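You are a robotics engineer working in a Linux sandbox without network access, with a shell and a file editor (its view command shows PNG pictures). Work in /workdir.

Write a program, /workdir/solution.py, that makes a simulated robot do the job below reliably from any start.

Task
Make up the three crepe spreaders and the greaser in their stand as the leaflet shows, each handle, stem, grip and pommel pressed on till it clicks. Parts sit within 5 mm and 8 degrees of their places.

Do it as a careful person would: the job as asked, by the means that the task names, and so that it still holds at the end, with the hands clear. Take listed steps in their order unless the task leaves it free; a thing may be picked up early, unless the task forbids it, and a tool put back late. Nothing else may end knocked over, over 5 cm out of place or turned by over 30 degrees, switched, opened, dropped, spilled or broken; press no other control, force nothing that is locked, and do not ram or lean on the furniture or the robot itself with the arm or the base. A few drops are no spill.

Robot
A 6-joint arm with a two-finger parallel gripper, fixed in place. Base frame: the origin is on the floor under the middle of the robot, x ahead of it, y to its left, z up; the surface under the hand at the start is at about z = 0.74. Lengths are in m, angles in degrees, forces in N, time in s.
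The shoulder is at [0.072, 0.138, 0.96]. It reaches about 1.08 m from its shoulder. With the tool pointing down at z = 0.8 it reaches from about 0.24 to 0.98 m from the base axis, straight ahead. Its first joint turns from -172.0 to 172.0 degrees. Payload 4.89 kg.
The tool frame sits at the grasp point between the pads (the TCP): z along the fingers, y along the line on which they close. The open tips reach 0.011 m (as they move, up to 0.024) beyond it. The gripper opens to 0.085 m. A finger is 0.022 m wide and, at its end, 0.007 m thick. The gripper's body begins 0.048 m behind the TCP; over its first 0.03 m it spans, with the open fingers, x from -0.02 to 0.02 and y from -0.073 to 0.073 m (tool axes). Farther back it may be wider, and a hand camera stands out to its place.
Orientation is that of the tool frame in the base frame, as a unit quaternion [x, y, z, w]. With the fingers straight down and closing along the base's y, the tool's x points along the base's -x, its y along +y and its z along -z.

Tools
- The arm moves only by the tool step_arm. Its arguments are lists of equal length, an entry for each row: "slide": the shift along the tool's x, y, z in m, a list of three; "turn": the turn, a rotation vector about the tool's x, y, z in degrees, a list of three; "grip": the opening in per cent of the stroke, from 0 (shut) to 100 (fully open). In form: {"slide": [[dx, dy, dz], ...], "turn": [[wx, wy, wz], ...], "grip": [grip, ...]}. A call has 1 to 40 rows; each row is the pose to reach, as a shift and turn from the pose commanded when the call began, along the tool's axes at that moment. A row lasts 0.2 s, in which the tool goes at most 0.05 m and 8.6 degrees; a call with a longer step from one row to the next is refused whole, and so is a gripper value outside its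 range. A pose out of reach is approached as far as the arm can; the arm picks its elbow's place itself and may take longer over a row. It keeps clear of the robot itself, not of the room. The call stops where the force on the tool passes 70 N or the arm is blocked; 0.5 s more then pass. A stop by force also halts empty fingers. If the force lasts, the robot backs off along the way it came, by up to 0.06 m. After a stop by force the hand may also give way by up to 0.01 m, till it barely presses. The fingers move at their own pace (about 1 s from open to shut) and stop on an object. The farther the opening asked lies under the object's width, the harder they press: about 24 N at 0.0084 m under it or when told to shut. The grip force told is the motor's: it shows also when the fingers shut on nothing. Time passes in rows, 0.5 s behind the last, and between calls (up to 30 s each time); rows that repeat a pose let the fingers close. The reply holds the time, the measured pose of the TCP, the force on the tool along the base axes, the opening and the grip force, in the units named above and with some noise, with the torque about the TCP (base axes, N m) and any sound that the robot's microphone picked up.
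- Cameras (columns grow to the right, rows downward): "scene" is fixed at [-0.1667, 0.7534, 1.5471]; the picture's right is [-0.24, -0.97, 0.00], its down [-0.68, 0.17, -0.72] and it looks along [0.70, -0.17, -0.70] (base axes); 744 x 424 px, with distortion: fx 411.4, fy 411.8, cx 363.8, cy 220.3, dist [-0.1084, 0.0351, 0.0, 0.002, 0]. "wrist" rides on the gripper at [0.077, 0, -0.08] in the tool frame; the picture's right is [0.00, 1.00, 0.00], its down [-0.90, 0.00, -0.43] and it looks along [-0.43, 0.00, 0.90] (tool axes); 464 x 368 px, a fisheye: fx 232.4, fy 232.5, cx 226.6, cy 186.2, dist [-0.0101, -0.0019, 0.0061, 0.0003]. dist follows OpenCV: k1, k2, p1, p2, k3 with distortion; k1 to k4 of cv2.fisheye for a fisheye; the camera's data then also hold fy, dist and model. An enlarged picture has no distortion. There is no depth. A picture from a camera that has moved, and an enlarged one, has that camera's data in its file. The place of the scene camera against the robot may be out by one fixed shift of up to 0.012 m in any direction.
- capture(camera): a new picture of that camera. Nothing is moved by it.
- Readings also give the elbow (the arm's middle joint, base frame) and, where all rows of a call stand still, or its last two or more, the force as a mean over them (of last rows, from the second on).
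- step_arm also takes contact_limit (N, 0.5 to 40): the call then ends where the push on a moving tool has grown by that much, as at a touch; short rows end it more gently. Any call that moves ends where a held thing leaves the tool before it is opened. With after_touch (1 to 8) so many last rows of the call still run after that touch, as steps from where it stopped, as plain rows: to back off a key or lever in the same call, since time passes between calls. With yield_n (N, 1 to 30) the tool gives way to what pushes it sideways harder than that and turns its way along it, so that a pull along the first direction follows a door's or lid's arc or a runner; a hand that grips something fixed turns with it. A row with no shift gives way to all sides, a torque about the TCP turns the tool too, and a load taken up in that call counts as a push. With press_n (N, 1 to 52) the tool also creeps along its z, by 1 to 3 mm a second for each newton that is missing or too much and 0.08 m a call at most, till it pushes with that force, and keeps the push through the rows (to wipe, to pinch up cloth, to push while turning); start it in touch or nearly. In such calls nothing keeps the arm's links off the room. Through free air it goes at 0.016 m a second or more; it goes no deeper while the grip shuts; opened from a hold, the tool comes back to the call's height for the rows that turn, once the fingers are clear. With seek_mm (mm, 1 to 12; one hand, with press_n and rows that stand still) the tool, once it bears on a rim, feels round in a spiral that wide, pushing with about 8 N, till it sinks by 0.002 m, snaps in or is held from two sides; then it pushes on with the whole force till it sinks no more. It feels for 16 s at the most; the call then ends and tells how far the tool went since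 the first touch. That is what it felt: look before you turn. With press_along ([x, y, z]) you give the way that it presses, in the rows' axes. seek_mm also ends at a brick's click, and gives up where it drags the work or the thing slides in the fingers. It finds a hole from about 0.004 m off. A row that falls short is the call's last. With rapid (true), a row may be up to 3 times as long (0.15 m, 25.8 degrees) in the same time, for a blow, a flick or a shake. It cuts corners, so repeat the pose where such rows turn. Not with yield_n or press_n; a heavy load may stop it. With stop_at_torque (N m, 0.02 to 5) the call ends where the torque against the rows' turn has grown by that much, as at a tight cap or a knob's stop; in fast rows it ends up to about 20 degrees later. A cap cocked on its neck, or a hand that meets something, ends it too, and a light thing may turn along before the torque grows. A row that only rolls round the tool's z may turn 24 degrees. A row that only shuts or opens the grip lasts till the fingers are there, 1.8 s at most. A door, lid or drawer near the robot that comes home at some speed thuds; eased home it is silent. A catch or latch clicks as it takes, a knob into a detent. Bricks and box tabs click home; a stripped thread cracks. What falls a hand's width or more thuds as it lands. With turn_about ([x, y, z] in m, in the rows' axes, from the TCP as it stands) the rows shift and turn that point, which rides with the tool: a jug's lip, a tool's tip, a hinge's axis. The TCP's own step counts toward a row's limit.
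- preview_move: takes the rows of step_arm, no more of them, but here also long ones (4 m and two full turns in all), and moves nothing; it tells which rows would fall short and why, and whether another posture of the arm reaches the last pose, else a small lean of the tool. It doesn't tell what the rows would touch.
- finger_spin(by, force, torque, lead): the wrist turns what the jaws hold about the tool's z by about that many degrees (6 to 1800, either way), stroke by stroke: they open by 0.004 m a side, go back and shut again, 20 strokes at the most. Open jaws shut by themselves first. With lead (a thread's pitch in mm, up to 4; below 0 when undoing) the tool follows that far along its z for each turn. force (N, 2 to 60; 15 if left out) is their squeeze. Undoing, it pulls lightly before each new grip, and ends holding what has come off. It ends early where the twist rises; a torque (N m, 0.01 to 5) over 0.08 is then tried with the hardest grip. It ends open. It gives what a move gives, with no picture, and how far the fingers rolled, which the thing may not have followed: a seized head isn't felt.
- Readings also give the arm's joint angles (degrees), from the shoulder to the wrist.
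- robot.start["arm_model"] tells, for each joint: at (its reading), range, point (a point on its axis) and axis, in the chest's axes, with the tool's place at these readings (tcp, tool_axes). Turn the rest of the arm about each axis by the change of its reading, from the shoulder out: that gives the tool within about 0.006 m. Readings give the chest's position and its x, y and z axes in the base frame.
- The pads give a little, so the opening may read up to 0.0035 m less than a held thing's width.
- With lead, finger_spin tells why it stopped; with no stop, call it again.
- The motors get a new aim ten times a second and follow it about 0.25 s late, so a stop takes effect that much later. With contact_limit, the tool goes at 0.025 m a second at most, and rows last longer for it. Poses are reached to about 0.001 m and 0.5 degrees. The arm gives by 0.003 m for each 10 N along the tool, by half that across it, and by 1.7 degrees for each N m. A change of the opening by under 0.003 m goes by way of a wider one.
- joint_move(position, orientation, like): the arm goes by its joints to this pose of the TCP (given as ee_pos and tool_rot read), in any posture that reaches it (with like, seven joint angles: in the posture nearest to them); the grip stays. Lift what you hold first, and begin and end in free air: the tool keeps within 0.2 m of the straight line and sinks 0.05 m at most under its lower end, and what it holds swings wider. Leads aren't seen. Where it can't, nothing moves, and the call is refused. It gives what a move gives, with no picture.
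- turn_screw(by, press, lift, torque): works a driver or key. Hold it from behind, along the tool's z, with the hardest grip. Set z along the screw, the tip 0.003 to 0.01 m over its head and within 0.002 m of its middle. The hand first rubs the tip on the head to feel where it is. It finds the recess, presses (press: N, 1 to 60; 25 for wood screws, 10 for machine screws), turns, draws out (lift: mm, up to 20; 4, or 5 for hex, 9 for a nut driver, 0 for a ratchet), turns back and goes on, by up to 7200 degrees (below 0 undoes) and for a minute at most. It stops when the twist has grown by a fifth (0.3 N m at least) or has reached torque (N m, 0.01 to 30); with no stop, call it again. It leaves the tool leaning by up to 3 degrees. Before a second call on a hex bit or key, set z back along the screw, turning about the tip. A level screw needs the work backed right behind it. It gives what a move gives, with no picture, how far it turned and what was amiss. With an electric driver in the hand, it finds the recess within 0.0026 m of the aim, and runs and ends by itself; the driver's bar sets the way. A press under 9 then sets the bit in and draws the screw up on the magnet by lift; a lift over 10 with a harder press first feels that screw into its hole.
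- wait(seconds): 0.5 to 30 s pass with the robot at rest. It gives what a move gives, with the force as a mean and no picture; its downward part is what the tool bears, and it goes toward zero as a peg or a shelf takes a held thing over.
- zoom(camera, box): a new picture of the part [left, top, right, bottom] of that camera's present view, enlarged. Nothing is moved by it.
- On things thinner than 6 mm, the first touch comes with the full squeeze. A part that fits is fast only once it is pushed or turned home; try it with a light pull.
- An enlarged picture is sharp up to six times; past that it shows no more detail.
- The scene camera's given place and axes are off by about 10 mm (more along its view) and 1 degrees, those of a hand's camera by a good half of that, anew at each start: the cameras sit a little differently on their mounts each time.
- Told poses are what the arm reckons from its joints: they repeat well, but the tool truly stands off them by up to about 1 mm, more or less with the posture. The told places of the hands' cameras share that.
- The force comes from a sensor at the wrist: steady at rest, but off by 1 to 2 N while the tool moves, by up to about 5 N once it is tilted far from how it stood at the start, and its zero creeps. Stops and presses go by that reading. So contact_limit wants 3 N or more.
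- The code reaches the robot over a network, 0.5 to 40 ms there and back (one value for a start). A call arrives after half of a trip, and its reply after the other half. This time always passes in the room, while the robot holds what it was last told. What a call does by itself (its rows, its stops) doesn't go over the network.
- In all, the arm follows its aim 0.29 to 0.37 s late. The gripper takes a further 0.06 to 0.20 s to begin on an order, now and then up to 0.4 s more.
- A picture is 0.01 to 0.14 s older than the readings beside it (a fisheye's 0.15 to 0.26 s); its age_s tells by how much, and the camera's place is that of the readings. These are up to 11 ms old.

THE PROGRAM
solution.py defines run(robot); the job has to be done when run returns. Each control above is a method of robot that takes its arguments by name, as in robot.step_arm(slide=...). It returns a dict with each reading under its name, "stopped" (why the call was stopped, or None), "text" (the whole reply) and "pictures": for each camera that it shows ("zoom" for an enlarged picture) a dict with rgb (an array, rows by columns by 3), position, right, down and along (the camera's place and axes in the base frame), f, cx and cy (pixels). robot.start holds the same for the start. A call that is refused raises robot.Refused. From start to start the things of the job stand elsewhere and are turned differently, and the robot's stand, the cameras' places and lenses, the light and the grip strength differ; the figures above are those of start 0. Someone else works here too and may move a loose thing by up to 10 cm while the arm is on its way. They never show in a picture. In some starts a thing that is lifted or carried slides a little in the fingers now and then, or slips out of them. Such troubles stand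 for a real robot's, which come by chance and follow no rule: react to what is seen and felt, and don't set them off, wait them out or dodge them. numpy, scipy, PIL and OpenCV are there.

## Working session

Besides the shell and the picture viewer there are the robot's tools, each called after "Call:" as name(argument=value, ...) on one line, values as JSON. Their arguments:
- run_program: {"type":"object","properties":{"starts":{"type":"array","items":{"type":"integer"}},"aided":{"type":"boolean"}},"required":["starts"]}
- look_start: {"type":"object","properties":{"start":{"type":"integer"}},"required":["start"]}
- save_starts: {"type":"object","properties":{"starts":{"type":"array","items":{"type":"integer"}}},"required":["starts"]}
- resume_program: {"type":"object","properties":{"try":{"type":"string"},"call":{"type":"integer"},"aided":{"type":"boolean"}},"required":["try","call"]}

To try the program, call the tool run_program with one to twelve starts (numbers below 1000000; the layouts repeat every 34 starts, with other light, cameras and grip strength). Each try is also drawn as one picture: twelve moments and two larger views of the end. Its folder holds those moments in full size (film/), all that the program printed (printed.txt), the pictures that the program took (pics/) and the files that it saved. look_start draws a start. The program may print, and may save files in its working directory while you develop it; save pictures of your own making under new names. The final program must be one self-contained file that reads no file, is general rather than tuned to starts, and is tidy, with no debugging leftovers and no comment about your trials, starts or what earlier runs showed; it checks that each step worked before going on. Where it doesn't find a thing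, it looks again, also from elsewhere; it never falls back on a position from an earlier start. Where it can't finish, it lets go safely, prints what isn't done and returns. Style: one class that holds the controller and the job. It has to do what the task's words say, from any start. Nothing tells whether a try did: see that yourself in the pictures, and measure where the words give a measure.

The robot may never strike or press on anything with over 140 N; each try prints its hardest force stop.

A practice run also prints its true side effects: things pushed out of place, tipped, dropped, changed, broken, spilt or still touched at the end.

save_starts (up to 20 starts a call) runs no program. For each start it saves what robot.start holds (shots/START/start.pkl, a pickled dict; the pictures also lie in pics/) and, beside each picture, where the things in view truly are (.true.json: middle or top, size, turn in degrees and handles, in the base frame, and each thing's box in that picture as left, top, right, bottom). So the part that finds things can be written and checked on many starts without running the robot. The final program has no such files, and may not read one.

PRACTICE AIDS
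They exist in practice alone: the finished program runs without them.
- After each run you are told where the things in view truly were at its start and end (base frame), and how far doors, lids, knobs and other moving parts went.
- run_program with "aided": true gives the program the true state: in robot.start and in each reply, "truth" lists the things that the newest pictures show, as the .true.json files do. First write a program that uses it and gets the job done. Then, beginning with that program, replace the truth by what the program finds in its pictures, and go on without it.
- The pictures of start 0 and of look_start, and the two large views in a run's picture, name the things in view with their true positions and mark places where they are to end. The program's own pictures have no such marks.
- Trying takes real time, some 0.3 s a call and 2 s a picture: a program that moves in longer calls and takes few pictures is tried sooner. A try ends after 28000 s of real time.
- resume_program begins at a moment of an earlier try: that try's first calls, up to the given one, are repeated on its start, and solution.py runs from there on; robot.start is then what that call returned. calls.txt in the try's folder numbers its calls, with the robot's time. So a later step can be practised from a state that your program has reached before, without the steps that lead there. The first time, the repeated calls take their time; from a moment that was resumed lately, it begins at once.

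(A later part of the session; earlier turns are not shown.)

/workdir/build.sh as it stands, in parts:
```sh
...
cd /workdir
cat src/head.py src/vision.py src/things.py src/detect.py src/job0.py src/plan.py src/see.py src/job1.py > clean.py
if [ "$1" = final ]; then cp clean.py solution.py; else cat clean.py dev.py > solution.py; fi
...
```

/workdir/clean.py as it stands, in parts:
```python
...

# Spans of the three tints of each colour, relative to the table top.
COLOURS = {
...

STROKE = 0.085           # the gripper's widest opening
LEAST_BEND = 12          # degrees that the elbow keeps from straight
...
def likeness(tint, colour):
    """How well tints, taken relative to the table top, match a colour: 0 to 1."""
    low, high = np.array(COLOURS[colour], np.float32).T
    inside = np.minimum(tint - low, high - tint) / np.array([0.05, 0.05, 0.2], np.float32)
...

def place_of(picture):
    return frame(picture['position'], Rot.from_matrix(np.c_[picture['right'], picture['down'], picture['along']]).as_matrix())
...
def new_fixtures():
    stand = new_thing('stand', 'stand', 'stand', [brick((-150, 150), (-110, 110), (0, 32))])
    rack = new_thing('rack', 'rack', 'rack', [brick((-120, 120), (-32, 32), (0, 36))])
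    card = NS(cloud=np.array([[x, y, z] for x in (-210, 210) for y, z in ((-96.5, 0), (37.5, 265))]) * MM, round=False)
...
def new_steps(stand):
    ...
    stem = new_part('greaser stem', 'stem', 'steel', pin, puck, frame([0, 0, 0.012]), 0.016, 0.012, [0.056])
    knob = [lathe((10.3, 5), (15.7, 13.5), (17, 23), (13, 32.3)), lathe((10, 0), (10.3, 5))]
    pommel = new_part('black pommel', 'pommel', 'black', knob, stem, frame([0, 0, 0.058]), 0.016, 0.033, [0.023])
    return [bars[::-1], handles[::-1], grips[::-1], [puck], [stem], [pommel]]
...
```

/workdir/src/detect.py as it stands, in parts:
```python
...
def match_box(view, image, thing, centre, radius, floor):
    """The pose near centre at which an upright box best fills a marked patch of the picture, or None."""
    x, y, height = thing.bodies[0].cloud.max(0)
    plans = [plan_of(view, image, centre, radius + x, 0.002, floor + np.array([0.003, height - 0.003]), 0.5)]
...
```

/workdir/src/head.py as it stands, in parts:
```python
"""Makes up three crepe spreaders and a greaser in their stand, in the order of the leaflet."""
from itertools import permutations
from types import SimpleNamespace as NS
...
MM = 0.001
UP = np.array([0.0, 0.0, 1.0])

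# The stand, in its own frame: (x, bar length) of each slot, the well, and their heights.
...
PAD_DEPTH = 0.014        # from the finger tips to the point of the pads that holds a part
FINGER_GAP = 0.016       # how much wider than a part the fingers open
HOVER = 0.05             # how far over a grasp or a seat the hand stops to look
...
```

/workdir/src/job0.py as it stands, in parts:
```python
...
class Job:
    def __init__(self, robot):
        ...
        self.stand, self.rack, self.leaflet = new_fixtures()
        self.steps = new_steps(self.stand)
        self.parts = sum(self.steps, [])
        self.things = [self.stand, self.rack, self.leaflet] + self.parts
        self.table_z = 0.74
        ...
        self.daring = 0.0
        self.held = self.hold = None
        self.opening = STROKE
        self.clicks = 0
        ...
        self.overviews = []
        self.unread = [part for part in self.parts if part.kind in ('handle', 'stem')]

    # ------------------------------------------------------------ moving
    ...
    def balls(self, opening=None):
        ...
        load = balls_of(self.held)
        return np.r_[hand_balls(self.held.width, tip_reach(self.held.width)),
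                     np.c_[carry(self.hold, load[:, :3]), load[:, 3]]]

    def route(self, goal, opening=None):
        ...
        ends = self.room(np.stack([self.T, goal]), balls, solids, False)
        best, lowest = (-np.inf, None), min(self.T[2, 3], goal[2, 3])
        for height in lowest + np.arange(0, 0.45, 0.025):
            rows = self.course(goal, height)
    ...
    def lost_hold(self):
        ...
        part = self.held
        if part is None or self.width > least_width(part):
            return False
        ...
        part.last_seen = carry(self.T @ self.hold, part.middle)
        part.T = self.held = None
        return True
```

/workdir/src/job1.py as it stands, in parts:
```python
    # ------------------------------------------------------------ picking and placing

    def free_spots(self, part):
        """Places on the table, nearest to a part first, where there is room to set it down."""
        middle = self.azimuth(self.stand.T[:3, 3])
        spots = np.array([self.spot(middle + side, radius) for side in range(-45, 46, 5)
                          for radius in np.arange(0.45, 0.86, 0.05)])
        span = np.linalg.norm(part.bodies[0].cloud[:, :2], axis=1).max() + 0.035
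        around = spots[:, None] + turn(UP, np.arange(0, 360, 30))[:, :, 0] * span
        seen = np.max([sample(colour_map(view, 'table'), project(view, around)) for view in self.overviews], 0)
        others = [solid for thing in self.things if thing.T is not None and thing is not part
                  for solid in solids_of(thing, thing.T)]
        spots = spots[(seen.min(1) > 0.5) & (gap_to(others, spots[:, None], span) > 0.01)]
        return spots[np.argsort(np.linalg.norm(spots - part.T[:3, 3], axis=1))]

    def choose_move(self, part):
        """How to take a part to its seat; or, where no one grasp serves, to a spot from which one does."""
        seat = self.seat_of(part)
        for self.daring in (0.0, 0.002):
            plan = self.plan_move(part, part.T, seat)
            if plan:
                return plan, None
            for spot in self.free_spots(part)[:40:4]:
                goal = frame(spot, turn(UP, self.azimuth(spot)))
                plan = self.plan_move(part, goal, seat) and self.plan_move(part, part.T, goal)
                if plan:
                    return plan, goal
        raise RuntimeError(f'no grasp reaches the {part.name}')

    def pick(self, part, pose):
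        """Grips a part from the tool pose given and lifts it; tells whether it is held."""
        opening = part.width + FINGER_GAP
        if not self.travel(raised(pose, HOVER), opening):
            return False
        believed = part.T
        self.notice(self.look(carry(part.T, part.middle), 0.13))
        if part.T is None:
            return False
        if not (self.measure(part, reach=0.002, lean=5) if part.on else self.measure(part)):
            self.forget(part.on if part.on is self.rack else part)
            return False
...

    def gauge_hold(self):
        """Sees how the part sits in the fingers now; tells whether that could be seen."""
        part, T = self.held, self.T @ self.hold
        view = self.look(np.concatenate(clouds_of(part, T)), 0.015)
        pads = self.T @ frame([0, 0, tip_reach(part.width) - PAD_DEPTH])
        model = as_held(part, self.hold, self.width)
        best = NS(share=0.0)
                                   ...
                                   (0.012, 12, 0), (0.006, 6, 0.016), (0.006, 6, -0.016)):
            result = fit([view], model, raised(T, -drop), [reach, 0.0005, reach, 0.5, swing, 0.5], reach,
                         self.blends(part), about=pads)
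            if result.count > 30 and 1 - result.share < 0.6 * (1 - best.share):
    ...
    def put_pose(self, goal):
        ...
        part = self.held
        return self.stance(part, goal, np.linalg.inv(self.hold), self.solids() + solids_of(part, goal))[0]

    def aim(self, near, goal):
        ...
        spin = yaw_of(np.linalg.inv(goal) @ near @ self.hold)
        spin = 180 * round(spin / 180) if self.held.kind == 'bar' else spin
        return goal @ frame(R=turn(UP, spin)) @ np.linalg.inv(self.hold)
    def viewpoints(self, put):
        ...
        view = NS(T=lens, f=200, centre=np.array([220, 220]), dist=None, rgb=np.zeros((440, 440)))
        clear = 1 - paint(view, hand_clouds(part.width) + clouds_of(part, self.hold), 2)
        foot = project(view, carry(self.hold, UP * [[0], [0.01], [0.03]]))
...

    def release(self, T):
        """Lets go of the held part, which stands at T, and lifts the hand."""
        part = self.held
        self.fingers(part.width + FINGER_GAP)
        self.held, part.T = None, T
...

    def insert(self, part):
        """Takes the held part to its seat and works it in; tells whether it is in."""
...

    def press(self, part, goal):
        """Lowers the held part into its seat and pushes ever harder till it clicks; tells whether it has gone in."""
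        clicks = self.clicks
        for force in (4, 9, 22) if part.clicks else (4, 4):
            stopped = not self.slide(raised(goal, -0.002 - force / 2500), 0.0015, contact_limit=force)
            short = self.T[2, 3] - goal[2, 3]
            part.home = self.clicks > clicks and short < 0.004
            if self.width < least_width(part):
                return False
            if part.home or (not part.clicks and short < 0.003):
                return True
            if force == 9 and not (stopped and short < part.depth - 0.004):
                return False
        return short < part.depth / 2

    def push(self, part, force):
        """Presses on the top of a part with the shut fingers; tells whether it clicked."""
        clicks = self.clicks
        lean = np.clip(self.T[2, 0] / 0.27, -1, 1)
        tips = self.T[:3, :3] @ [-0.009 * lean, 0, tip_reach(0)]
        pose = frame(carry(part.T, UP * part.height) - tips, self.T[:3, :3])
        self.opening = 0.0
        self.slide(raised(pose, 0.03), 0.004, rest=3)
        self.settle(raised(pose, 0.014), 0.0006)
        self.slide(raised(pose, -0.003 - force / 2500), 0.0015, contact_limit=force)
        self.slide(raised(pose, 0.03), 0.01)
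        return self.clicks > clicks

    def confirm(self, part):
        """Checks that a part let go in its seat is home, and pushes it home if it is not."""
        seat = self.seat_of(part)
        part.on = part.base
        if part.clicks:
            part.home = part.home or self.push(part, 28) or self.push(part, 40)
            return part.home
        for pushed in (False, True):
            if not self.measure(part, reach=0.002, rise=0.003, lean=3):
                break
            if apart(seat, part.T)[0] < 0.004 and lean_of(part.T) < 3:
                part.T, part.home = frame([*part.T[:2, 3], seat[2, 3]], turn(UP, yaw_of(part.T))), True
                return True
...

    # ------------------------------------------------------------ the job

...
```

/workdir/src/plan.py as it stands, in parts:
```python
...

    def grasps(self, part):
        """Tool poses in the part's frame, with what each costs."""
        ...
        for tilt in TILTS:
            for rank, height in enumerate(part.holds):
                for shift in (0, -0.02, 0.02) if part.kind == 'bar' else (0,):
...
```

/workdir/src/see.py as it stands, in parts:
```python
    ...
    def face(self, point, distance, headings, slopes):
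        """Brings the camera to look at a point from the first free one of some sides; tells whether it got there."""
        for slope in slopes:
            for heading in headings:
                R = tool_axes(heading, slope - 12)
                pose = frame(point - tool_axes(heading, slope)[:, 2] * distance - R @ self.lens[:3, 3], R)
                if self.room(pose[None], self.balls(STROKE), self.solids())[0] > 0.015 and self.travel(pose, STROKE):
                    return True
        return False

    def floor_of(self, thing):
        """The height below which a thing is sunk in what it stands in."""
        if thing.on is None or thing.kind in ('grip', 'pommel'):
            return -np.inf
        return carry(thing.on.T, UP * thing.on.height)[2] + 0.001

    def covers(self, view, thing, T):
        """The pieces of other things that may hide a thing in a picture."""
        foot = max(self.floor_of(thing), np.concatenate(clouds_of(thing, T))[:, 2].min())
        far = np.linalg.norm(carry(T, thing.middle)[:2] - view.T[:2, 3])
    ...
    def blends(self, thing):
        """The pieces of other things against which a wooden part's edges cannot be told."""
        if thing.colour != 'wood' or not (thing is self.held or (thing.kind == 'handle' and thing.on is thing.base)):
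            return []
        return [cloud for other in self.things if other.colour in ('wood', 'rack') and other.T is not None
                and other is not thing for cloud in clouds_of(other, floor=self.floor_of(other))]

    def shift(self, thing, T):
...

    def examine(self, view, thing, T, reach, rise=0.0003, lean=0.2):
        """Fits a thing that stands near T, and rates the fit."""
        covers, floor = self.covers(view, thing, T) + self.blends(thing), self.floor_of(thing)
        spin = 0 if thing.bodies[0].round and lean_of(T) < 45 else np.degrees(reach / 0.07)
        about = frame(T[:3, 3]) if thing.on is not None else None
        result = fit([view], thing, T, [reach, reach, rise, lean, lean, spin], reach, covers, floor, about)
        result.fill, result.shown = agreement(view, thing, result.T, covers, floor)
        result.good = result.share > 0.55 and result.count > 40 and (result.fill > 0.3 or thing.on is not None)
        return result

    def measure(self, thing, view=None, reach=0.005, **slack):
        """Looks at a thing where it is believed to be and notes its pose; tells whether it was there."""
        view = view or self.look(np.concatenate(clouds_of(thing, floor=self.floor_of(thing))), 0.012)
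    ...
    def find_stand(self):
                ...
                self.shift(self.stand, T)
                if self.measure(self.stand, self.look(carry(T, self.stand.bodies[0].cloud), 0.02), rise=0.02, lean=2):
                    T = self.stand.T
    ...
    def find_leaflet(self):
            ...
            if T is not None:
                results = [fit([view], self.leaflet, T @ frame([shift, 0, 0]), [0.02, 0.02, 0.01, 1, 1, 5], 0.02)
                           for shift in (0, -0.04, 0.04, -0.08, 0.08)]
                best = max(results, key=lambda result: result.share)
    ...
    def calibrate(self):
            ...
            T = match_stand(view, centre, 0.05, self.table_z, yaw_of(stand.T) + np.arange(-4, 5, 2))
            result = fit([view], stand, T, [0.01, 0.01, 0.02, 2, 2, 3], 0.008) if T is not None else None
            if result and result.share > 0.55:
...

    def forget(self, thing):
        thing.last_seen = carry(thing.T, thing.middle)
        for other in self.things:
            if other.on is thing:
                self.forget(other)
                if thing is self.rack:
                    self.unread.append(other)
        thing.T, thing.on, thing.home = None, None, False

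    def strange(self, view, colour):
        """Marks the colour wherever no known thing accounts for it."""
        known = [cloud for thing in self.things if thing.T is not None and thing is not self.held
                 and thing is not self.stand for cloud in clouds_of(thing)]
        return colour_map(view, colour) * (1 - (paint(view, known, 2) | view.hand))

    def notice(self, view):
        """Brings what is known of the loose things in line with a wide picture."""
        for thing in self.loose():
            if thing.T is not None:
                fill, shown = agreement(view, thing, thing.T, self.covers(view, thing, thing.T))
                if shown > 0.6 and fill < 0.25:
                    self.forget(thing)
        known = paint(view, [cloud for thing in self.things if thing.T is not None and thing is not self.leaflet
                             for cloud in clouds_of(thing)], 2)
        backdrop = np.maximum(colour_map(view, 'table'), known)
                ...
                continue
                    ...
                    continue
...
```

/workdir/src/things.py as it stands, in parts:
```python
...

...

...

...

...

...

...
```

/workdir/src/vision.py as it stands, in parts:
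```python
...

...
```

View /workdir/tmp/m.png

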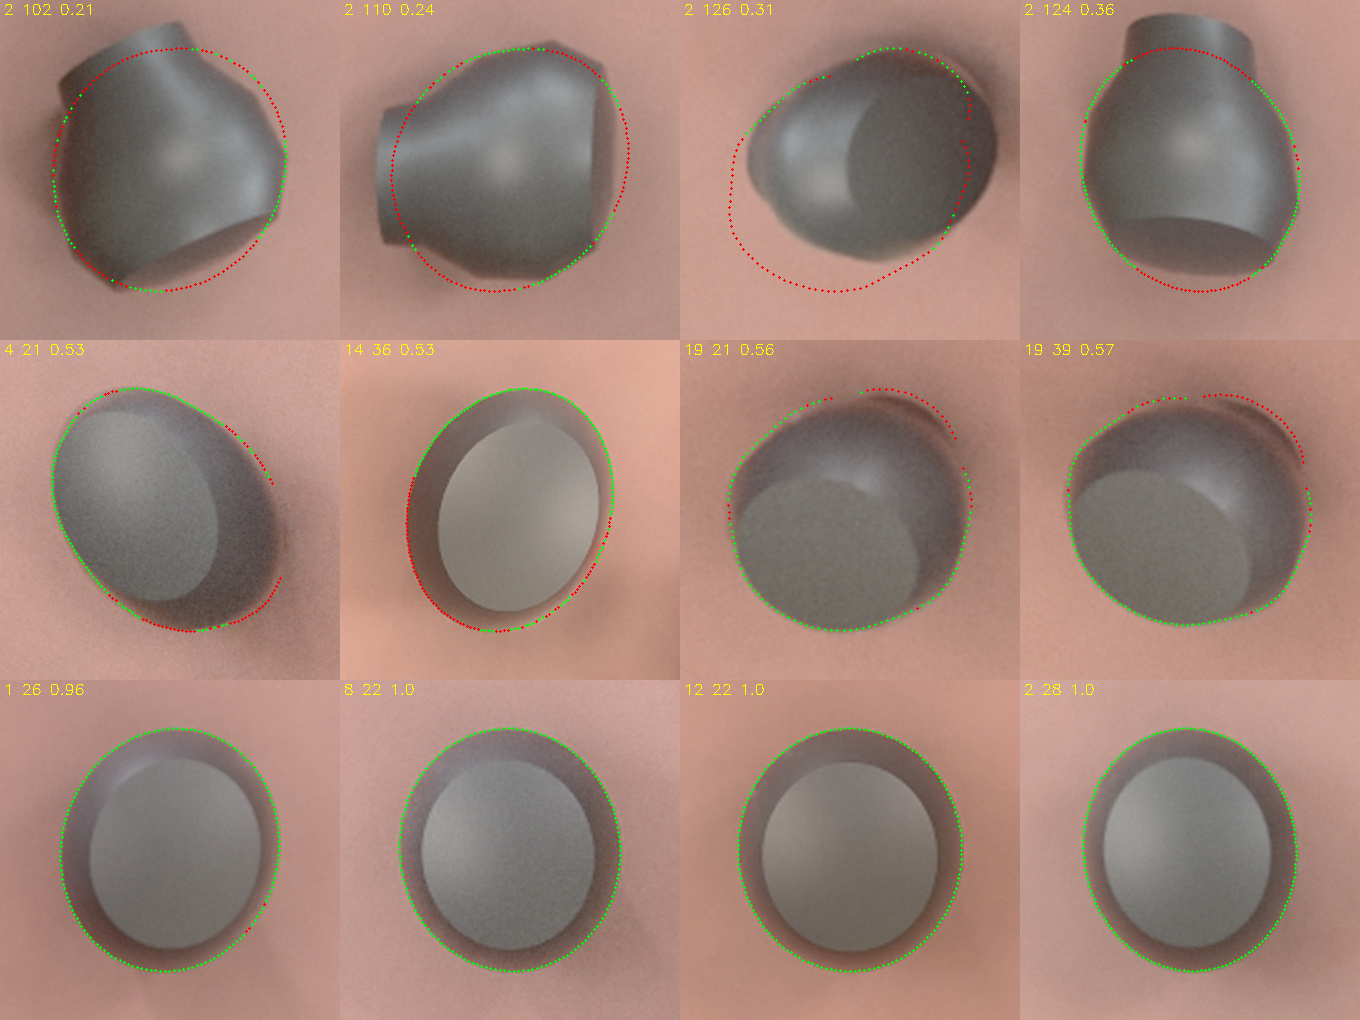

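```bash
cd /workdir && cat > tmp/t2.py <<'E'
exec(open('/workdir/tmp/off.py').read())
vs=[load(13,n,2)[1] for n in (102,110,124,126)]
j,_=load(13,102,2); t=j.by['black pommel']
cases=pickle.load(open('tmp/cases.pkl','rb'))
c=[c for c in cases if c['s']==2 and c['n']==110][0]
mid=c['T'][:3,3]+t.middle-c['err']/1e3
best=None
for yaw in range(0,360,20):
    R=turn(UP,yaw)@turn([0,1,0],95)
    r=fit(vs,t,frame(mid-R@t.middle,R),[.005]*3+[20]*3,0.004)
    if best is None or r.share>best.share: best=r
print(best.share,P(best.T))
def model(p):
    return [lathe((p[0],p[1]),(p[2],p[3]),(p[4],p[5]),(p[6],p[7])),lathe((p[0],0),(p[0],p[1]))]
p=np.array([10.3,5,15.7,13.5,17,23,13,32.3]);T=best.T
for it in range(4):
    t.bodies=model(p)
    r=fit(vs,t,T,[.002]*3+[5]*3,0.0012);T=r.T
    es=[edges(v,t,T,0.0012,v.hand) for v in vs]
    def res(x):
        t.bodies=model(x[:8]); T2=nudged(T,x[8:]*[1e-3,1e-3,1e-3,.02,.02,.02],T[:3,3]); out=[(x[:8]-p)*0.3,x[8:]*0.3]
        for v,e in zip(vs,es):
            hs=[cv2.convexHull(project(v,cl).astype(np.float32)) for cl in clouds_of(t,T2)]
            out.append([max(cv2.pointPolygonTest(h,(float(u[0]),float(u[1])),True) for h in hs) for u in e.at[e.good]])
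        return np.concatenate(out)
    x=least_squares(res,np.r_[p,np.zeros(6)],loss='cauchy',diff_step=None,jac=lambda x:np.stack([(res(x+0.05*e)-res(x-0.05*e))/0.1 for e in np.eye(14)],1)).x
    p=x[:8];T=nudged(T,x[8:]*[1e-3,1e-3,1e-3,.02,.02,.02],T[:3,3]);print(r.share,p,P(T),(carry(T,t.middle)-mid)*1e3)
t.bodies=model(p); print(np.concatenate(clouds_of(t,T))[:,2].min(),j.table_z)
tiles=[]
for v in vs:
    uv=project(v,np.concatenate(clouds_of(t,T))); m=(uv.max(0)+uv.min(0))/2; r=np.ptp(uv,axis=0).max()*0.6
    k=170/r
    im=cv2.warpAffine(np.clip(np.sqrt(v.rgb/255)*330-30,0,255).astype(np.uint8)[...,::-1],np.array([[k,0,170-k*m[0]],[0,k,170-k*m[1]]]),(340,340),flags=cv2.INTER_CUBIC)
    e=edges(v,t,T,0.0007,v.hand)
    for u,g in zip(project(v,e.points),e.good): cv2.circle(im,tuple(int(x) for x in (u-m)*k+170),1,(0,255,0) if g else (0,0,255),-1)
    tiles.append(im)
cv2.imwrite('tmp/m.png',np.hstack(tiles))
E
python tmp/t2.py
```

```text
0.4280936454849498 [493.1 303.8 751. ] y159.7 l81.6
0.4368770764119601 [10.08  4.77 15.49 12.68 17.09 22.99 11.68 32.88] [492.4 303.4 750.3] y153.1 l79.5 [ 1.31  1.09 -1.74]
0.48580968280467446 [10.09  4.99 15.5  12.66 17.07 23.21 11.62 32.89] [492.3 303.3 750.3] y153.1 l79.4 [ 1.31  1.07 -1.73]
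0.48414023372287146 [10.05  4.85 15.52 12.72 17.07 23.16 11.58 32.9 ] [492.2 303.3 750.4] y152.9 l79.4 [ 1.29  1.05 -1.69]
0.48580968280467446 [ 9.97  4.81 15.5  12.68 17.08 23.16 11.7  32.87] [492.3 303.3 750.4] y156.7 l79.4 [ 1.29  1.03 -1.66]
0.7374909983978146 0.7395713808011164
```

View /workdir/tmp/m.png

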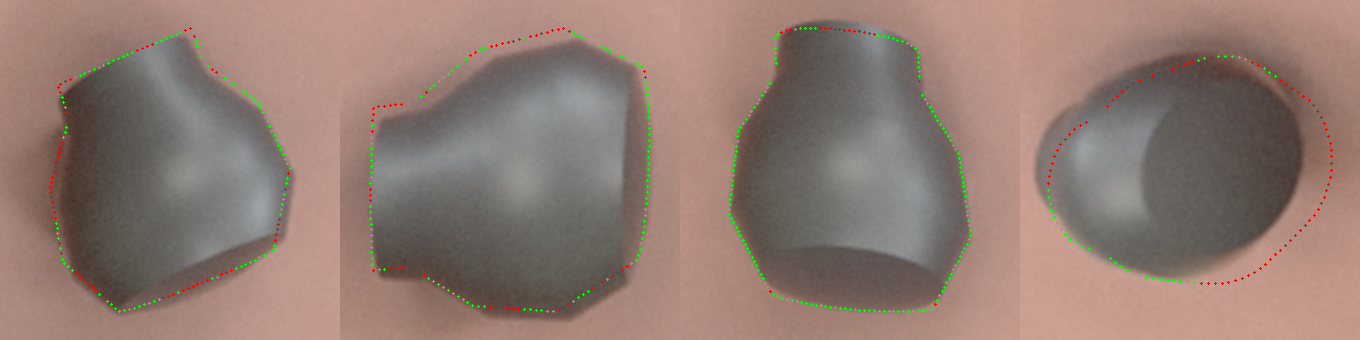

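```bash
cd /workdir && grep -E "v(100|102|110|124|126) fit black|TRUTH.*pommel" runs/013_start2/log.txt | cut -c1-170
cat >> tmp/t2.py <<'E'
print('per view')
Ts=[]
for v in vs:
    r=fit([v],t,T,[.004]*3+[15]*3,0.003,about=frame(carry(T,t.middle),v.T[:3,:3])) ; r=fit([v],t,T,[.004,.004,.0005]+[15]*3,0.003,about=frame(carry(T,t.middle),v.T[:3,:3])); Ts.append(r.T); print(r.share,P(r.T),r.T[:3,2],carry(r.T,t.middle)*1e3)
for it in range(3):
    t.bodies=model(p)
    Ts=[fit([v],t,T,[.002,.002,.0002]+[5]*3,0.001,about=frame(carry(T,t.middle),v.T[:3,:3])).T for v,T in zip(vs,Ts)]
    es=[edges(v,t,T,0.001,v.hand) for v,T in zip(vs,Ts)]
    def res(x):
        t.bodies=model(x); out=[(x-p)*0.3]
        for v,e,T2 in zip(vs,es,Ts):
            hs=[cv2.convexHull(project(v,cl).astype(np.float32)) for cl in clouds_of(t,T2)]
            out.append([max(cv2.pointPolygonTest(h,(float(u[0]),float(u[1])),True) for h in hs) for u in e.at[e.good]])
        return np.concatenate(out)
    p=least_squares(res,p,loss='cauchy',jac=lambda x:np.stack([(res(x+0.05*e)-res(x-0.05*e))/0.1 for e in np.eye(8)],1)).x; print(p)
E
python tmp/t2.py | tail -8
```

```text
[479s c303] TRUTH SLID black pommel [ 75.6  -62.46 118.98]
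[482s c304] TRUTH LET GO black pommel [483. 316. 755.] [34. 34. 33.]
[482s c306]   v100 fit black pommel 0.31/159 [482.1 319.4 739.6] y0.0 l0.0 d[-1.22  2.74 -0.  ] a0.0 err[-0.93  3.39  0.72]
[486s c309]   v102 fit black pommel 0.21/148 [483.5 318.7 739.6] y-0.0 l0.0 d[ 0.36  2.11 -0.01] a0.0 err[0.48 2.72 0.71]
[507s c322]   v110 fit black pommel 0.24/153 [484.5 318.5 739.6] y-0.0 l0.0 d[-0.12  0.86  0.01] a0.0 err[1.45 2.5  0.73]
[536s c343]   v124 fit black pommel 0.36/165 [481.5 318.8 739.5] y0.0 l0.0 d[-2.44  2.92 -0.04] a0.0 err[-1.54  2.78  0.69]
[543s c346]   v126 fit black pommel 0.31/111 [482.3 314.3 739.6] y-0.0 l0.0 d[ 0.71 -1.68  0.  ] a0.0 err[-0.71 -1.74  0.72]
per view
0.6987179487179487 [491.9 304.8 748.8] y155.8 l71.7 [-0.5   0.81  0.31] [483.83 317.88 753.83]
0.56875 [493.2 303.8 750.9] y144.9 l78.7 [-0.47  0.86  0.2 ] [485.49 317.68 754.04]
0.7803468208092486 [492.1 303.1 750.2] y153.6 l79.1 [-0.48  0.86  0.19] [484.32 316.96 753.29]
0.7864077669902912 [491.5 300.5 746.5] y147.3 l68.4 [-0.48  0.79  0.37] [483.68 313.32 752.46]
[ 9.98  4.99 15.75 14.01 16.95 23.77 11.82 32.71]
[ 9.96  5.26 15.7  14.07 16.94 24.09 12.09 32.55]
[ 9.93  5.24 15.66 13.95 16.95 24.05 12.26 32.45]
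```

```bash
cd /workdir && cp -r src src_v13 && cp clean.py tmp/clean_old.py && cat > tmp/replay.py <<'E'
import sys
exec(open('/workdir/tmp/off.py').read().replace("'/workdir/clean.py'",repr(sys.argv[1])))
import collections
cases=pickle.load(open('tmp/cases.pkl','rb'))
cases=[c for c in cases if not(c['s']==2 and c['name']=='black pommel' and c['n']>95) and not (c['share']<0.55 and c['state']=='held')]
if len(sys.argv)>2: cases=[c for c in cases if any(k in c['name'] for k in sys.argv[2:])]
g=collections.defaultdict(list); res=[]
for i,c in enumerate(cases):
    rng=np.random.default_rng(c['s']*1000+c['n'])
    j,v=load(c['run'],c['n'],c['s']); t=j.by[c['name']]
    truth=c['T'][:3,3]+np.array(j.by[c['name']].middle)*[0,0,1]-c['err']/1e3
    if c['state']=='held':
        j.look=lambda *a:v; out=[]
        f0=fit
        def fit(*a,**k): r=f0(*a,**k); out.append(r); return r
        j.gauge_hold(); fit=f0; r=max(out,key=lambda r:r.share); r.fill=0
    else:
        if c['state']=='table' and t.kind in('handle','stem'): t.on=j.rack; c['state']='rack0'
        if t.kind=='rack':
            for p in j.parts:
                if p.on is t: p.T=None
        T=frame(np.r_[rng.normal(0,0.0007,2),0])@c['T']
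        if t.on is None: r=j.examine(v,t,frame(np.r_[rng.normal(0,0.0015,2),0])@c['T'],0.005)
        elif t.on is j.rack: r=j.examine(v,t,T,0.002,lean=3)
        else: r=j.examine(v,t,T,0.002)
    err=np.linalg.norm((carry(r.T,t.middle)-truth)[:2])*1e3
    g[t.kind,c['state'].split()[-1]].append((r.share,r.fill,err)); res.append((c['run'],c['s'],c['n'],c['name'],c['state'],r.share,r.fill,err))
for k,v in sorted(g.items()):
    v=np.array(v); print(f'{k[0]:7}{k[1]:7}',len(v),'share',np.percentile(v[:,0],[0,5,50]),'fill',np.percentile(v[:,1],[0,5,50]),'err',np.percentile(v[:,2],[50,90,100]))
pickle.dump(res,open('tmp/res_'+sys.argv[1].split('/')[-1][:-3]+'.pkl','wb'))
E
python - <<'E'
exec(open('sub.py').read())
cut('src/head.py',"# Spans of the three tints","STROKE =",'''# Each colour as boxes: spans of the three tints, relative to the table top.
COLOURS = {
    'table': [((-0.07, 0.14), (-0.09, 0.09), (-1.2, 0.6))],
    'stand': [((-0.32, -0.05), (-0.02, 0.27), (-2.5, -0.1))],
    'wood': [((-0.36, 0.06), (0.16, 0.7), (-0.12, 2)), ((-0.3, 0.06), (0.21, 0.7), (-0.9, 2))],
    'shaded wood': [((-0.36, 0.06), (0.17, 0.7), (-1.4, 2))],
    'red': [((0.25, 2), (-0.3, 0.3), (-2, 2))],
    'green': [((-2, -0.55), (0.1, 1.2), (-2, 2))],
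    'blue': [((-2, -0.45), (-2, -0.33), (-2, 2))],
    'black': [((-0.6, -0.17), (-0.35, 0.02), (-3, -0.05)), ((-0.6, -0.04), (-0.35, 0.04), (-3, -0.5))],
    'pale': [((-0.55, -0.22), (-0.2, 0.14), (-0.15, 2))],
    'steel': [((-0.6, -0.14), (-0.25, 0.14), (-0.7, 2))],
}

''')
cut('src/vision.py',"    low, high = np.array(COLOURS[colour]","def place_of",'''    soft = np.array([0.05, 0.05, 0.2], np.float32)
    inside = [(np.minimum(tint - low, high - tint) / soft).min(-1)
              for low, high in np.array(COLOURS[colour], np.float32).transpose(0, 2, 1)]
    return np.clip(0.5 + np.max(inside, 0), 0, 1)


''')
sub('src/things.py',"new_thing('rack', 'rack', 'rack',","new_thing('rack', 'rack', 'wood',")
sub('src/things.py',"lathe((10.3, 5), (15.7, 13.5), (17, 23), (13, 32.3)), lathe((10, 0), (10.3, 5))","lathe((10, 5), (15.6, 13.7), (17, 24), (12, 32.7)), lathe((10, 0), (10, 5))")
E
./build.sh; (python tmp/replay.py tmp/clean_old.py > tmp/o_old.txt &  python tmp/replay.py clean.py > tmp/o_new.txt; wait); paste -d'\n' tmp/o_old.txt tmp/o_new.txt
```

```text
1525 solution.py
bar    held    117 share [0.81 0.91 0.98] fill [0. 0. 0.] err [0.82 1.42 2.12]
bar    held    117 share [0.81 0.91 0.98] fill [0. 0. 0.] err [0.82 1.42 2.12]
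bar    stand   118 share [0.96 0.97 1.  ] fill [0.78 0.86 0.94] err [0.82 1.39 1.84]
bar    stand   118 share [0.96 0.98 1.  ] fill [0.9  0.94 0.97] err [0.82 1.39 1.84]
bar    table   125 share [0.32 0.66 1.  ] fill [0.61 0.73 0.94] err [0.95 1.82 3.47]
bar    table   125 share [0.9  0.95 1.  ] fill [0.89 0.93 0.96] err [0.95 1.82 3.32]
grip   held    114 share [0.93 0.97 0.99] fill [0. 0. 0.] err [1.15 1.88 2.81]
grip   held    114 share [0.93 0.97 0.99] fill [0. 0. 0.] err [1.15 1.88 2.81]
grip   table   121 share [0.74 0.86 1.  ] fill [0.82 0.86 0.95] err [0.85 1.7  3.41]
grip   table   121 share [0.74 0.86 1.  ] fill [0.82 0.86 0.95] err [0.85 1.7  3.41]
handle bar     57 share [0.96 1.   1.  ] fill [0.83 0.88 0.98] err [1.   1.65 2.82]
handle bar     57 share [0.97 0.99 1.  ] fill [0.85 0.94 0.98] err [1.   1.65 2.82]
handle held    113 share [0.95 0.98 1.  ] fill [0. 0. 0.] err [1.04 1.72 2.5 ]
handle held    113 share [0.95 0.98 1.  ] fill [0. 0. 0.] err [1.04 1.72 2.5 ]
handle rack    56 share [0.84 0.9  0.97] fill [0.45 0.49 0.7 ] err [0.76 1.33 1.89]
handle rack    56 share [0.79 0.82 0.95] fill [0.34 0.39 0.49] err [0.75 1.34 1.89]
handle rack0   59 share [0.53 0.92 1.  ] fill [0.64 0.67 0.77] err [1.15 2.48 3.89]
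handle rack0   59 share [0.75 0.88 0.98] fill [0.57 0.58 0.65] err [1.15 2.48 3.88]
pommel held    35 share [0.85 0.9  0.93] fill [0. 0. 0.] err [1.24 1.93 2.4 ]
pommel held    35 share [0.83 0.89 0.97] fill [0. 0. 0.] err [0.77 1.29 1.75]
pommel table   53 share [0.52 0.57 0.78] fill [0.64 0.66 0.79] err [0.96 1.9  3.11]
pommel table   53 share [0.65 0.71 0.92] fill [0.81 0.82 0.9 ] err [0.95 1.83 3.19]
puck   held    26 share [0.96 0.97 0.99] fill [0. 0. 0.] err [0.74 1.37 1.76]
puck   held    26 share [0.96 0.97 0.99] fill [0. 0. 0.] err [0.74 1.37 1.76]
puck   stand   54 share [0.81 0.86 1.  ] fill [0.88 0.92 0.97] err [0.8  1.69 2.25]
puck   stand   54 share [0.81 0.86 1.  ] fill [0.88 0.92 0.97] err [0.8  1.69 2.25]
puck   table   47 share [0.83 0.88 1.  ] fill [0.9  0.93 0.97] err [0.9  1.66 2.69]
puck   table   47 share [0.83 0.88 1.  ] fill [0.9  0.93 0.97] err [0.9  1.66 2.69]
rack   table   53 share [0.58 0.72 0.83] fill [0.73 0.75 0.8 ] err [1.14 1.98 2.97]
rack   table   53 share [0.71 0.73 0.83] fill [0.75 0.77 0.8 ] err [1.11 1.92 2.97]
stem   held    36 share [0.7  0.78 0.91] fill [0. 0. 0.] err [1.58 2.21 2.57]
stem   held    36 share [0.7  0.78 0.91] fill [0. 0. 0.] err [1.58 2.21 2.57]
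stem   rack    18 share [0.95 0.96 0.97] fill [0.98 0.99 0.99] err [0.78 1.5  1.6 ]
stem   rack    18 share [0.95 0.96 0.97] fill [0.98 0.99 0.99] err [0.78 1.5  1.6 ]
stem   rack0   19 share [0.74 0.74 0.85] fill [0.94 0.94 0.96] err [1.15 2.45 3.04]
stem   rack0   19 share [0.74 0.74 0.85] fill [0.94 0.94 0.96] err [1.15 2.45 3.04]
```

```bash
cd /workdir && python - <<'E'
exec(open('sub.py').read())
# ---- head
sub('src/head.py',"""    'wood': [((-0.36, 0.06), (0.16, 0.7), (-0.12, 2)), ((-0.3, 0.06), (0.21, 0.7), (-0.9, 2))],
    'shaded wood': [((-0.36, 0.06), (0.17, 0.7), (-1.4, 2))],
""","""    'wood': [((-0.36, 0.06), (0.16, 0.7), (-0.12, 2)), ((-0.3, 0.06), (0.21, 0.7), (-1.2, 2))],
""")
cut('src/head.py',"TILTS =",None,"TILTS = np.arange(-172.5, 181, 7.5)\n")
sub('src/head.py',"UP = np.array([0.0, 0.0, 1.0])\n","X, Y, UP = np.eye(3)\n")
sub('src/head.py',"FINGER_GAP =","PAD_HALF = 0.011         # half the width of a pad\nFINGER_GAP =")
# ---- things
cut('src/things.py',"def new_thing","def new_fixtures",'''def new_thing(name, kind, colour, bodies, hole=None, **more):
    """A thing made of convex bodies; hole is the height and radius of a bore in one of its ends."""
    cloud = np.concatenate([body.cloud for body in bodies])
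    size = np.cbrt(sum(np.ptp(body.cloud, axis=0).prod() for body in bodies))
    return NS(name=name, kind=kind, colour=colour, bodies=bodies, hole=hole, cloud=cloud, size=size,
              middle=(cloud.min(0) + cloud.max(0)) / 2, height=cloud[:, 2].max(), round=bodies[0].round,
              T=None, on=None, home=False, last_seen=None, doubts=0, **more)


def new_part(name, kind, colour, bodies, base, seat, depth, width, holds, rests, hole=None):
    """A part that goes depth into or over its base, to the pose seat in the base's frame.

    It is gripped across its width, at one of the heights in holds, and stays on a table at the leans in rests.
    """
    return new_thing(name, kind, colour, bodies, hole, base=base, seat=seat, depth=depth, width=width, holds=holds,
                     rests=rests, clicks=kind not in ('bar', 'puck'))


''')
cut('src/things.py',"def new_steps","def mouth_of",'''def new_parts(stand):
    """The parts, in the order of the leaflet's steps."""
    bars, handles, grips = [], [], []
    for (x, length), size, colour, tall in zip(SLOTS, ('short', 'medium', 'long'), ('red', 'green', 'blue'),
                                               (124, 149, 174)):
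        block = [brick((-length / 2 / MM, length / 2 / MM), (-9, 9), (0, 40), 1.1)]
        bars.append(new_part(f'{size} bar', 'bar', 'wood', block, stand, frame([x, SEAT_Y, SLOT_FLOOR], turn(UP, 90)),
                             0.018, 0.018, [0.036, 0.039, 0.02], (0, 90), (0.04, 0.005)))
        dowel = [lathe((5.5, 14), (6.5, 15), (6.5, tall - 1.2), (5.3, tall)), lathe((3.8, 0), (4.8, 1), (4.8, 14))]
        handles.append(new_part(f'{size} handle', 'handle', 'wood', dowel, bars[-1], frame([0, 0, 0.026]),
                                0.014, 0.013, [(tall - 20) * MM, (tall - 12) * MM, (tall - 45) * MM], (90,)))
        cap = [lathe((10.4, 0), (11.5, 2), (11.5, 29.7), (9.5, 33.5))]
        grips.append(new_part(f'{colour} grip', 'grip', colour, cap, handles[-1], frame([0, 0, (tall - 26) * MM]),
                              0.026, 0.023, [0.021, 0.025, 0.012], (0, 90), (0.0, 0.0065)))
    felt = [lathe((26.3, 0), (27.5, 1.2), (27.5, 26.8), (26.3, 28))]
    puck = new_part('felt puck', 'puck', 'pale', felt, stand, frame([WELL_X, SEAT_Y, WELL_FLOOR]),
                    0.011, 0.055, [0.028, 0.022, 0.014, 0.006], (0, 90), (0.028, 0.005))
    pin = [lathe((25.4, 16), (26, 16.6), (26, 18.5), (25.4, 19.1)), lathe((6, 19), (6, 73), (5, 74)),
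           lathe((3.5, 0), (4.5, 1), (4.5, 16))]
    stem = new_part('greaser stem', 'stem', 'steel', pin, puck, frame([0, 0, 0.012]), 0.016, 0.012, [0.056], (36,))
    knob = [lathe((10, 5), (15.6, 13.7), (17, 24), (12, 32.7)), lathe((10, 0), (10, 5))]
    pommel = new_part('black pommel', 'pommel', 'black', knob, stem, frame([0, 0, 0.058]),
                      0.016, 0.033, [0.023, 0.012], (0, 82))
    return bars[::-1] + handles[::-1] + grips[::-1] + [puck, stem, pommel]


def rack_seats(part):
    """The poses in the rack's frame at which a part may stand in it."""
    if part.kind == 'handle':
        return [frame([x, 0, RACK_FLOOR]) for x in RACK_HOLES]
    return [frame([RACK_STEM, 0, RACK_STEM_FLOOR])] if part.kind == 'stem' else []


def resting(thing, R, point):
    """The pose of a thing that is turned by R and rests on a level surface, its middle over a point of it."""
    return frame(np.r_[(point - R @ thing.middle)[:2], point[2] - (thing.cloud @ R[2]).min()], R)


def squared(thing, R):
    """An attitude rid of a round thing's spin, and set level if it is nearly so."""
    if thing.round:
        R = R @ turn(UP, np.degrees(np.arctan2(R[2, 1], R[2, 0])))
    up = R @ np.where(abs(R[2]) < 0.09, 0, R[2])
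    return Rot.from_rotvec(np.cross(up, UP) / np.linalg.norm(up)).as_matrix() @ R


def grasps_of(part):
    """The ways to grip a part, cheapest first: the tool's pose in the part's frame, the width, and a cost."""
    grasps = []

    def add(point, R, width, cost):
        grasps.append(NS(G=frame(point, R) @ frame([0, 0, PAD_DEPTH - tip_reach(width)]), width=width, cost=cost))

    for tilt in TILTS:
        R, cost = tool_axes(0, tilt), abs(tilt) / 12 + 0.2 * (tilt < 0)
        cos, sin = abs(R[2, 2]), abs(R[0, 2])
        for rank, height in enumerate(part.holds):
            for shift in (0,) if part.round else (0, -0.02, 0.02, -0.04, 0.04):
                add([shift, 0, height], R, part.width, cost + 0.5 * rank ** 2 + abs(shift) * 40)
            # A thin part that lies flat has to be taken with the very tips.
            short = PAD_DEPTH * sin + PAD_HALF * cos + 0.002 - part.width / 2
            if part.round and short > 0 and sin > 0.45:
                add([-np.sign(tilt) * short, 0, height], R, part.width, cost + 0.5 * rank ** 2 + 4)
        # A bar that lies on its side has to be taken across its height.
        if not part.round and abs(tilt) < 65:
            short = PAD_DEPTH * cos + PAD_HALF * sin + 0.003 - part.width / 2
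            for side, shift in product((90, -90), (0, -0.02, 0.02, -0.04, 0.04)):
                point = part.middle + turn(X, side) @ [shift, 0, short]
                add(point, turn(X, side) @ R, part.height, cost + abs(shift) * 40 + 4)
    return sorted(grasps, key=lambda grasp: grasp.cost)


''')
cut('src/things.py',"def least_width","def solids_of",'''def squashed(part, hold, width):
    """A part as it looks between the fingers, which squash felt."""
    if part.kind != 'puck':
        return part
    across, squash = hold[1, :3], max(0.0, 1 - (width + 0.0005) / part.width)
    cloud = part.cloud - squash * np.outer((part.cloud - part.middle) @ across, across)
    return NS(**{**vars(part), 'bodies': [NS(cloud=cloud, round=True)]})


''')
sub('src/things.py',"turn([1, 0, 0], -26.8)","turn(X, -26.8)")
sub('src/things.py',"turn([0, 1, 0], 180 - tilt)","turn(Y, 180 - tilt)")
sub('src/head.py',"import permutations","import permutations, product")
# ---- vision: fit takes (view, covers) pairs
sub('src/vision.py','''def fit(views, thing, T, slack, reach, covers=(), floor=-np.inf, about=None):
    """Fits a thing's pose to its edges in pictures.
''','''def fit(sights, thing, T, slack, reach, floor=-np.inf, about=None):
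    """Fits a thing's pose to its edges in some sights: each a picture and the pieces that hide things in it.
''')
sub('src/vision.py',"    hidden = [view.hand | paint(view, covers, 3) for view in views]\n","    views, hidden = zip(*[(view, view.hand | paint(view, covers, 3)) for view, covers in sights])\n")
# ---- detect
open('src/detect.py','a').write('''

def hollow(view, thing, T, covers):
    """Whether a thing's hole shows where T puts it: from -1 (no) to 1 (yes), and 0 if it cannot be seen from here."""
    if thing.hole is None:
        return 0.0
    height, radius = thing.hole
    sight = carry(np.linalg.inv(T), view.T[:3, 3]) - UP * height
    rings = np.multiply.outer([0.25, 0.6, 1.5], turn(UP, np.arange(0, 360, 20))[:, :, 0]) * radius
    spots = project(view, carry(T, rings + UP * height))
    free = sample(1 - (view.hand | paint(view, covers)), spots).mean()
    if sight[2] * (1 if height else -1) < 0.3 * np.linalg.norm(sight) or free < 0.8:
        return 0.0
    shade = sample(view.tint, spots)[..., 2]
    return float(np.clip((np.median(shade[2]) - np.percentile(shade[:2], 30) - 0.25) / 0.15, -1, 1))


def match_solid(sights, thing, centre, radius, floor):
    """Poses of any attitude at which a thing lies within the marked patches of several pictures, best first.

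    Each sight is a picture, the patches in it, and a mask of what hides things.
    """
    rng = np.random.default_rng(0)
    gains = []
    for view, patches, hidden in sights:
        outside = cv2.distanceTransform((patches < 0.5).astype(np.uint8), cv2.DIST_L2, 3)
        gain = 5 - np.log1p(outside * np.linalg.norm(centre - view.T[:3, 3]) / view.f / 0.0015)
        gains.append(np.maximum(gain, 4.4 * hidden).astype(np.float32))
    ends = [rng.choice(body.cloud, (2, 100 // len(thing.bodies))) for body in thing.bodies]
    a, b = np.concatenate(ends, 1) - thing.middle
    points = a + (b - a) * np.maximum(rng.uniform(-1, 1, (len(a), 1)), 0)
    count = 200
    R = Rot.from_quat(rng.normal(size=(count, 4))).as_matrix()
    p = centre + rng.uniform(-1, 1, (count, 3)) * [radius, radius, 0.02] + UP * 0.02
    for spread in np.geomspace(1, 0.03, 36):
        noise = rng.normal(size=(8, len(p), 6)) * spread * rng.uniform(0, 1, (8, len(p), 1))
        noise[0] = 0
        turned = Rot.from_rotvec(noise[..., 3:].reshape(-1, 3)).as_matrix().reshape(8, -1, 3, 3) @ R
        shifted = p + noise[..., :3] * 0.04
        clouds = points @ turned.swapaxes(2, 3) + shifted[..., None, :]
        value = sum(sample(gain, project(sight[0], clouds)).mean(-1) for sight, gain in zip(sights, gains))
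        value += np.minimum(clouds[..., 2].min(-1) - floor + 0.001, 0) * 100
        keep = np.argsort(-value.max(0))[:max(60, int(count * spread ** 0.4))]
        R, p = (values[value.argmax(0)[keep], keep] for values in (turned, shifted))
    poses = []
    for attitude, place in zip(R, p):
        if all(abs(attitude[:, 2] @ T[:3, 2]) < 0.9 for T in poses):
            poses.append(frame(place - attitude @ thing.middle, attitude))
    return poses[:3]
''')
sub('src/detect.py',"x, y, height = thing.bodies[0].cloud.max(0)","x, y, height = thing.cloud.max(0)")
# ---- job0
sub('src/job0.py','''        self.steps = new_steps(self.stand)
        self.parts = sum(self.steps, [])
''','''        self.parts = new_parts(self.stand)
        for part in self.parts:
            part.on = self.rack if rack_seats(part) else None
''')
sub('src/job0.py','''        self.held = self.hold = None
''','''        self.held = self.hold = self.span = None
        self.stances = {}
''')
sub('src/job0.py','''        self.unread = [part for part in self.parts if part.kind in ('handle', 'stem')]
''','')
sub('src/job0.py','''        return np.r_[hand_balls(self.held.width, tip_reach(self.held.width)),
                     np.c_[carry(self.hold, load[:, :3]), load[:, 3]]]''','''        return np.r_[hand_balls(self.span, tip_reach(self.span)), np.c_[carry(self.hold, load[:, :3]), load[:, 3]]]''')
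sub('src/job0.py','''        best, lowest = (-np.inf, None), min(self.T[2, 3], goal[2, 3])
''','''        blind = any(thing.T is None for thing in self.things)
        best, lowest = (-np.inf, None), goal[2, 3] if blind else min(self.T[2, 3], goal[2, 3])
''')
sub('src/job0.py','''        if part is None or self.width > least_width(part):''','''        if part is None or self.width > LEAST_SPAN * self.span:''')
sub('src/job0.py','''        part.T = self.held = None
''','''        part.doubts += 2
        part.T = self.held = None
''')
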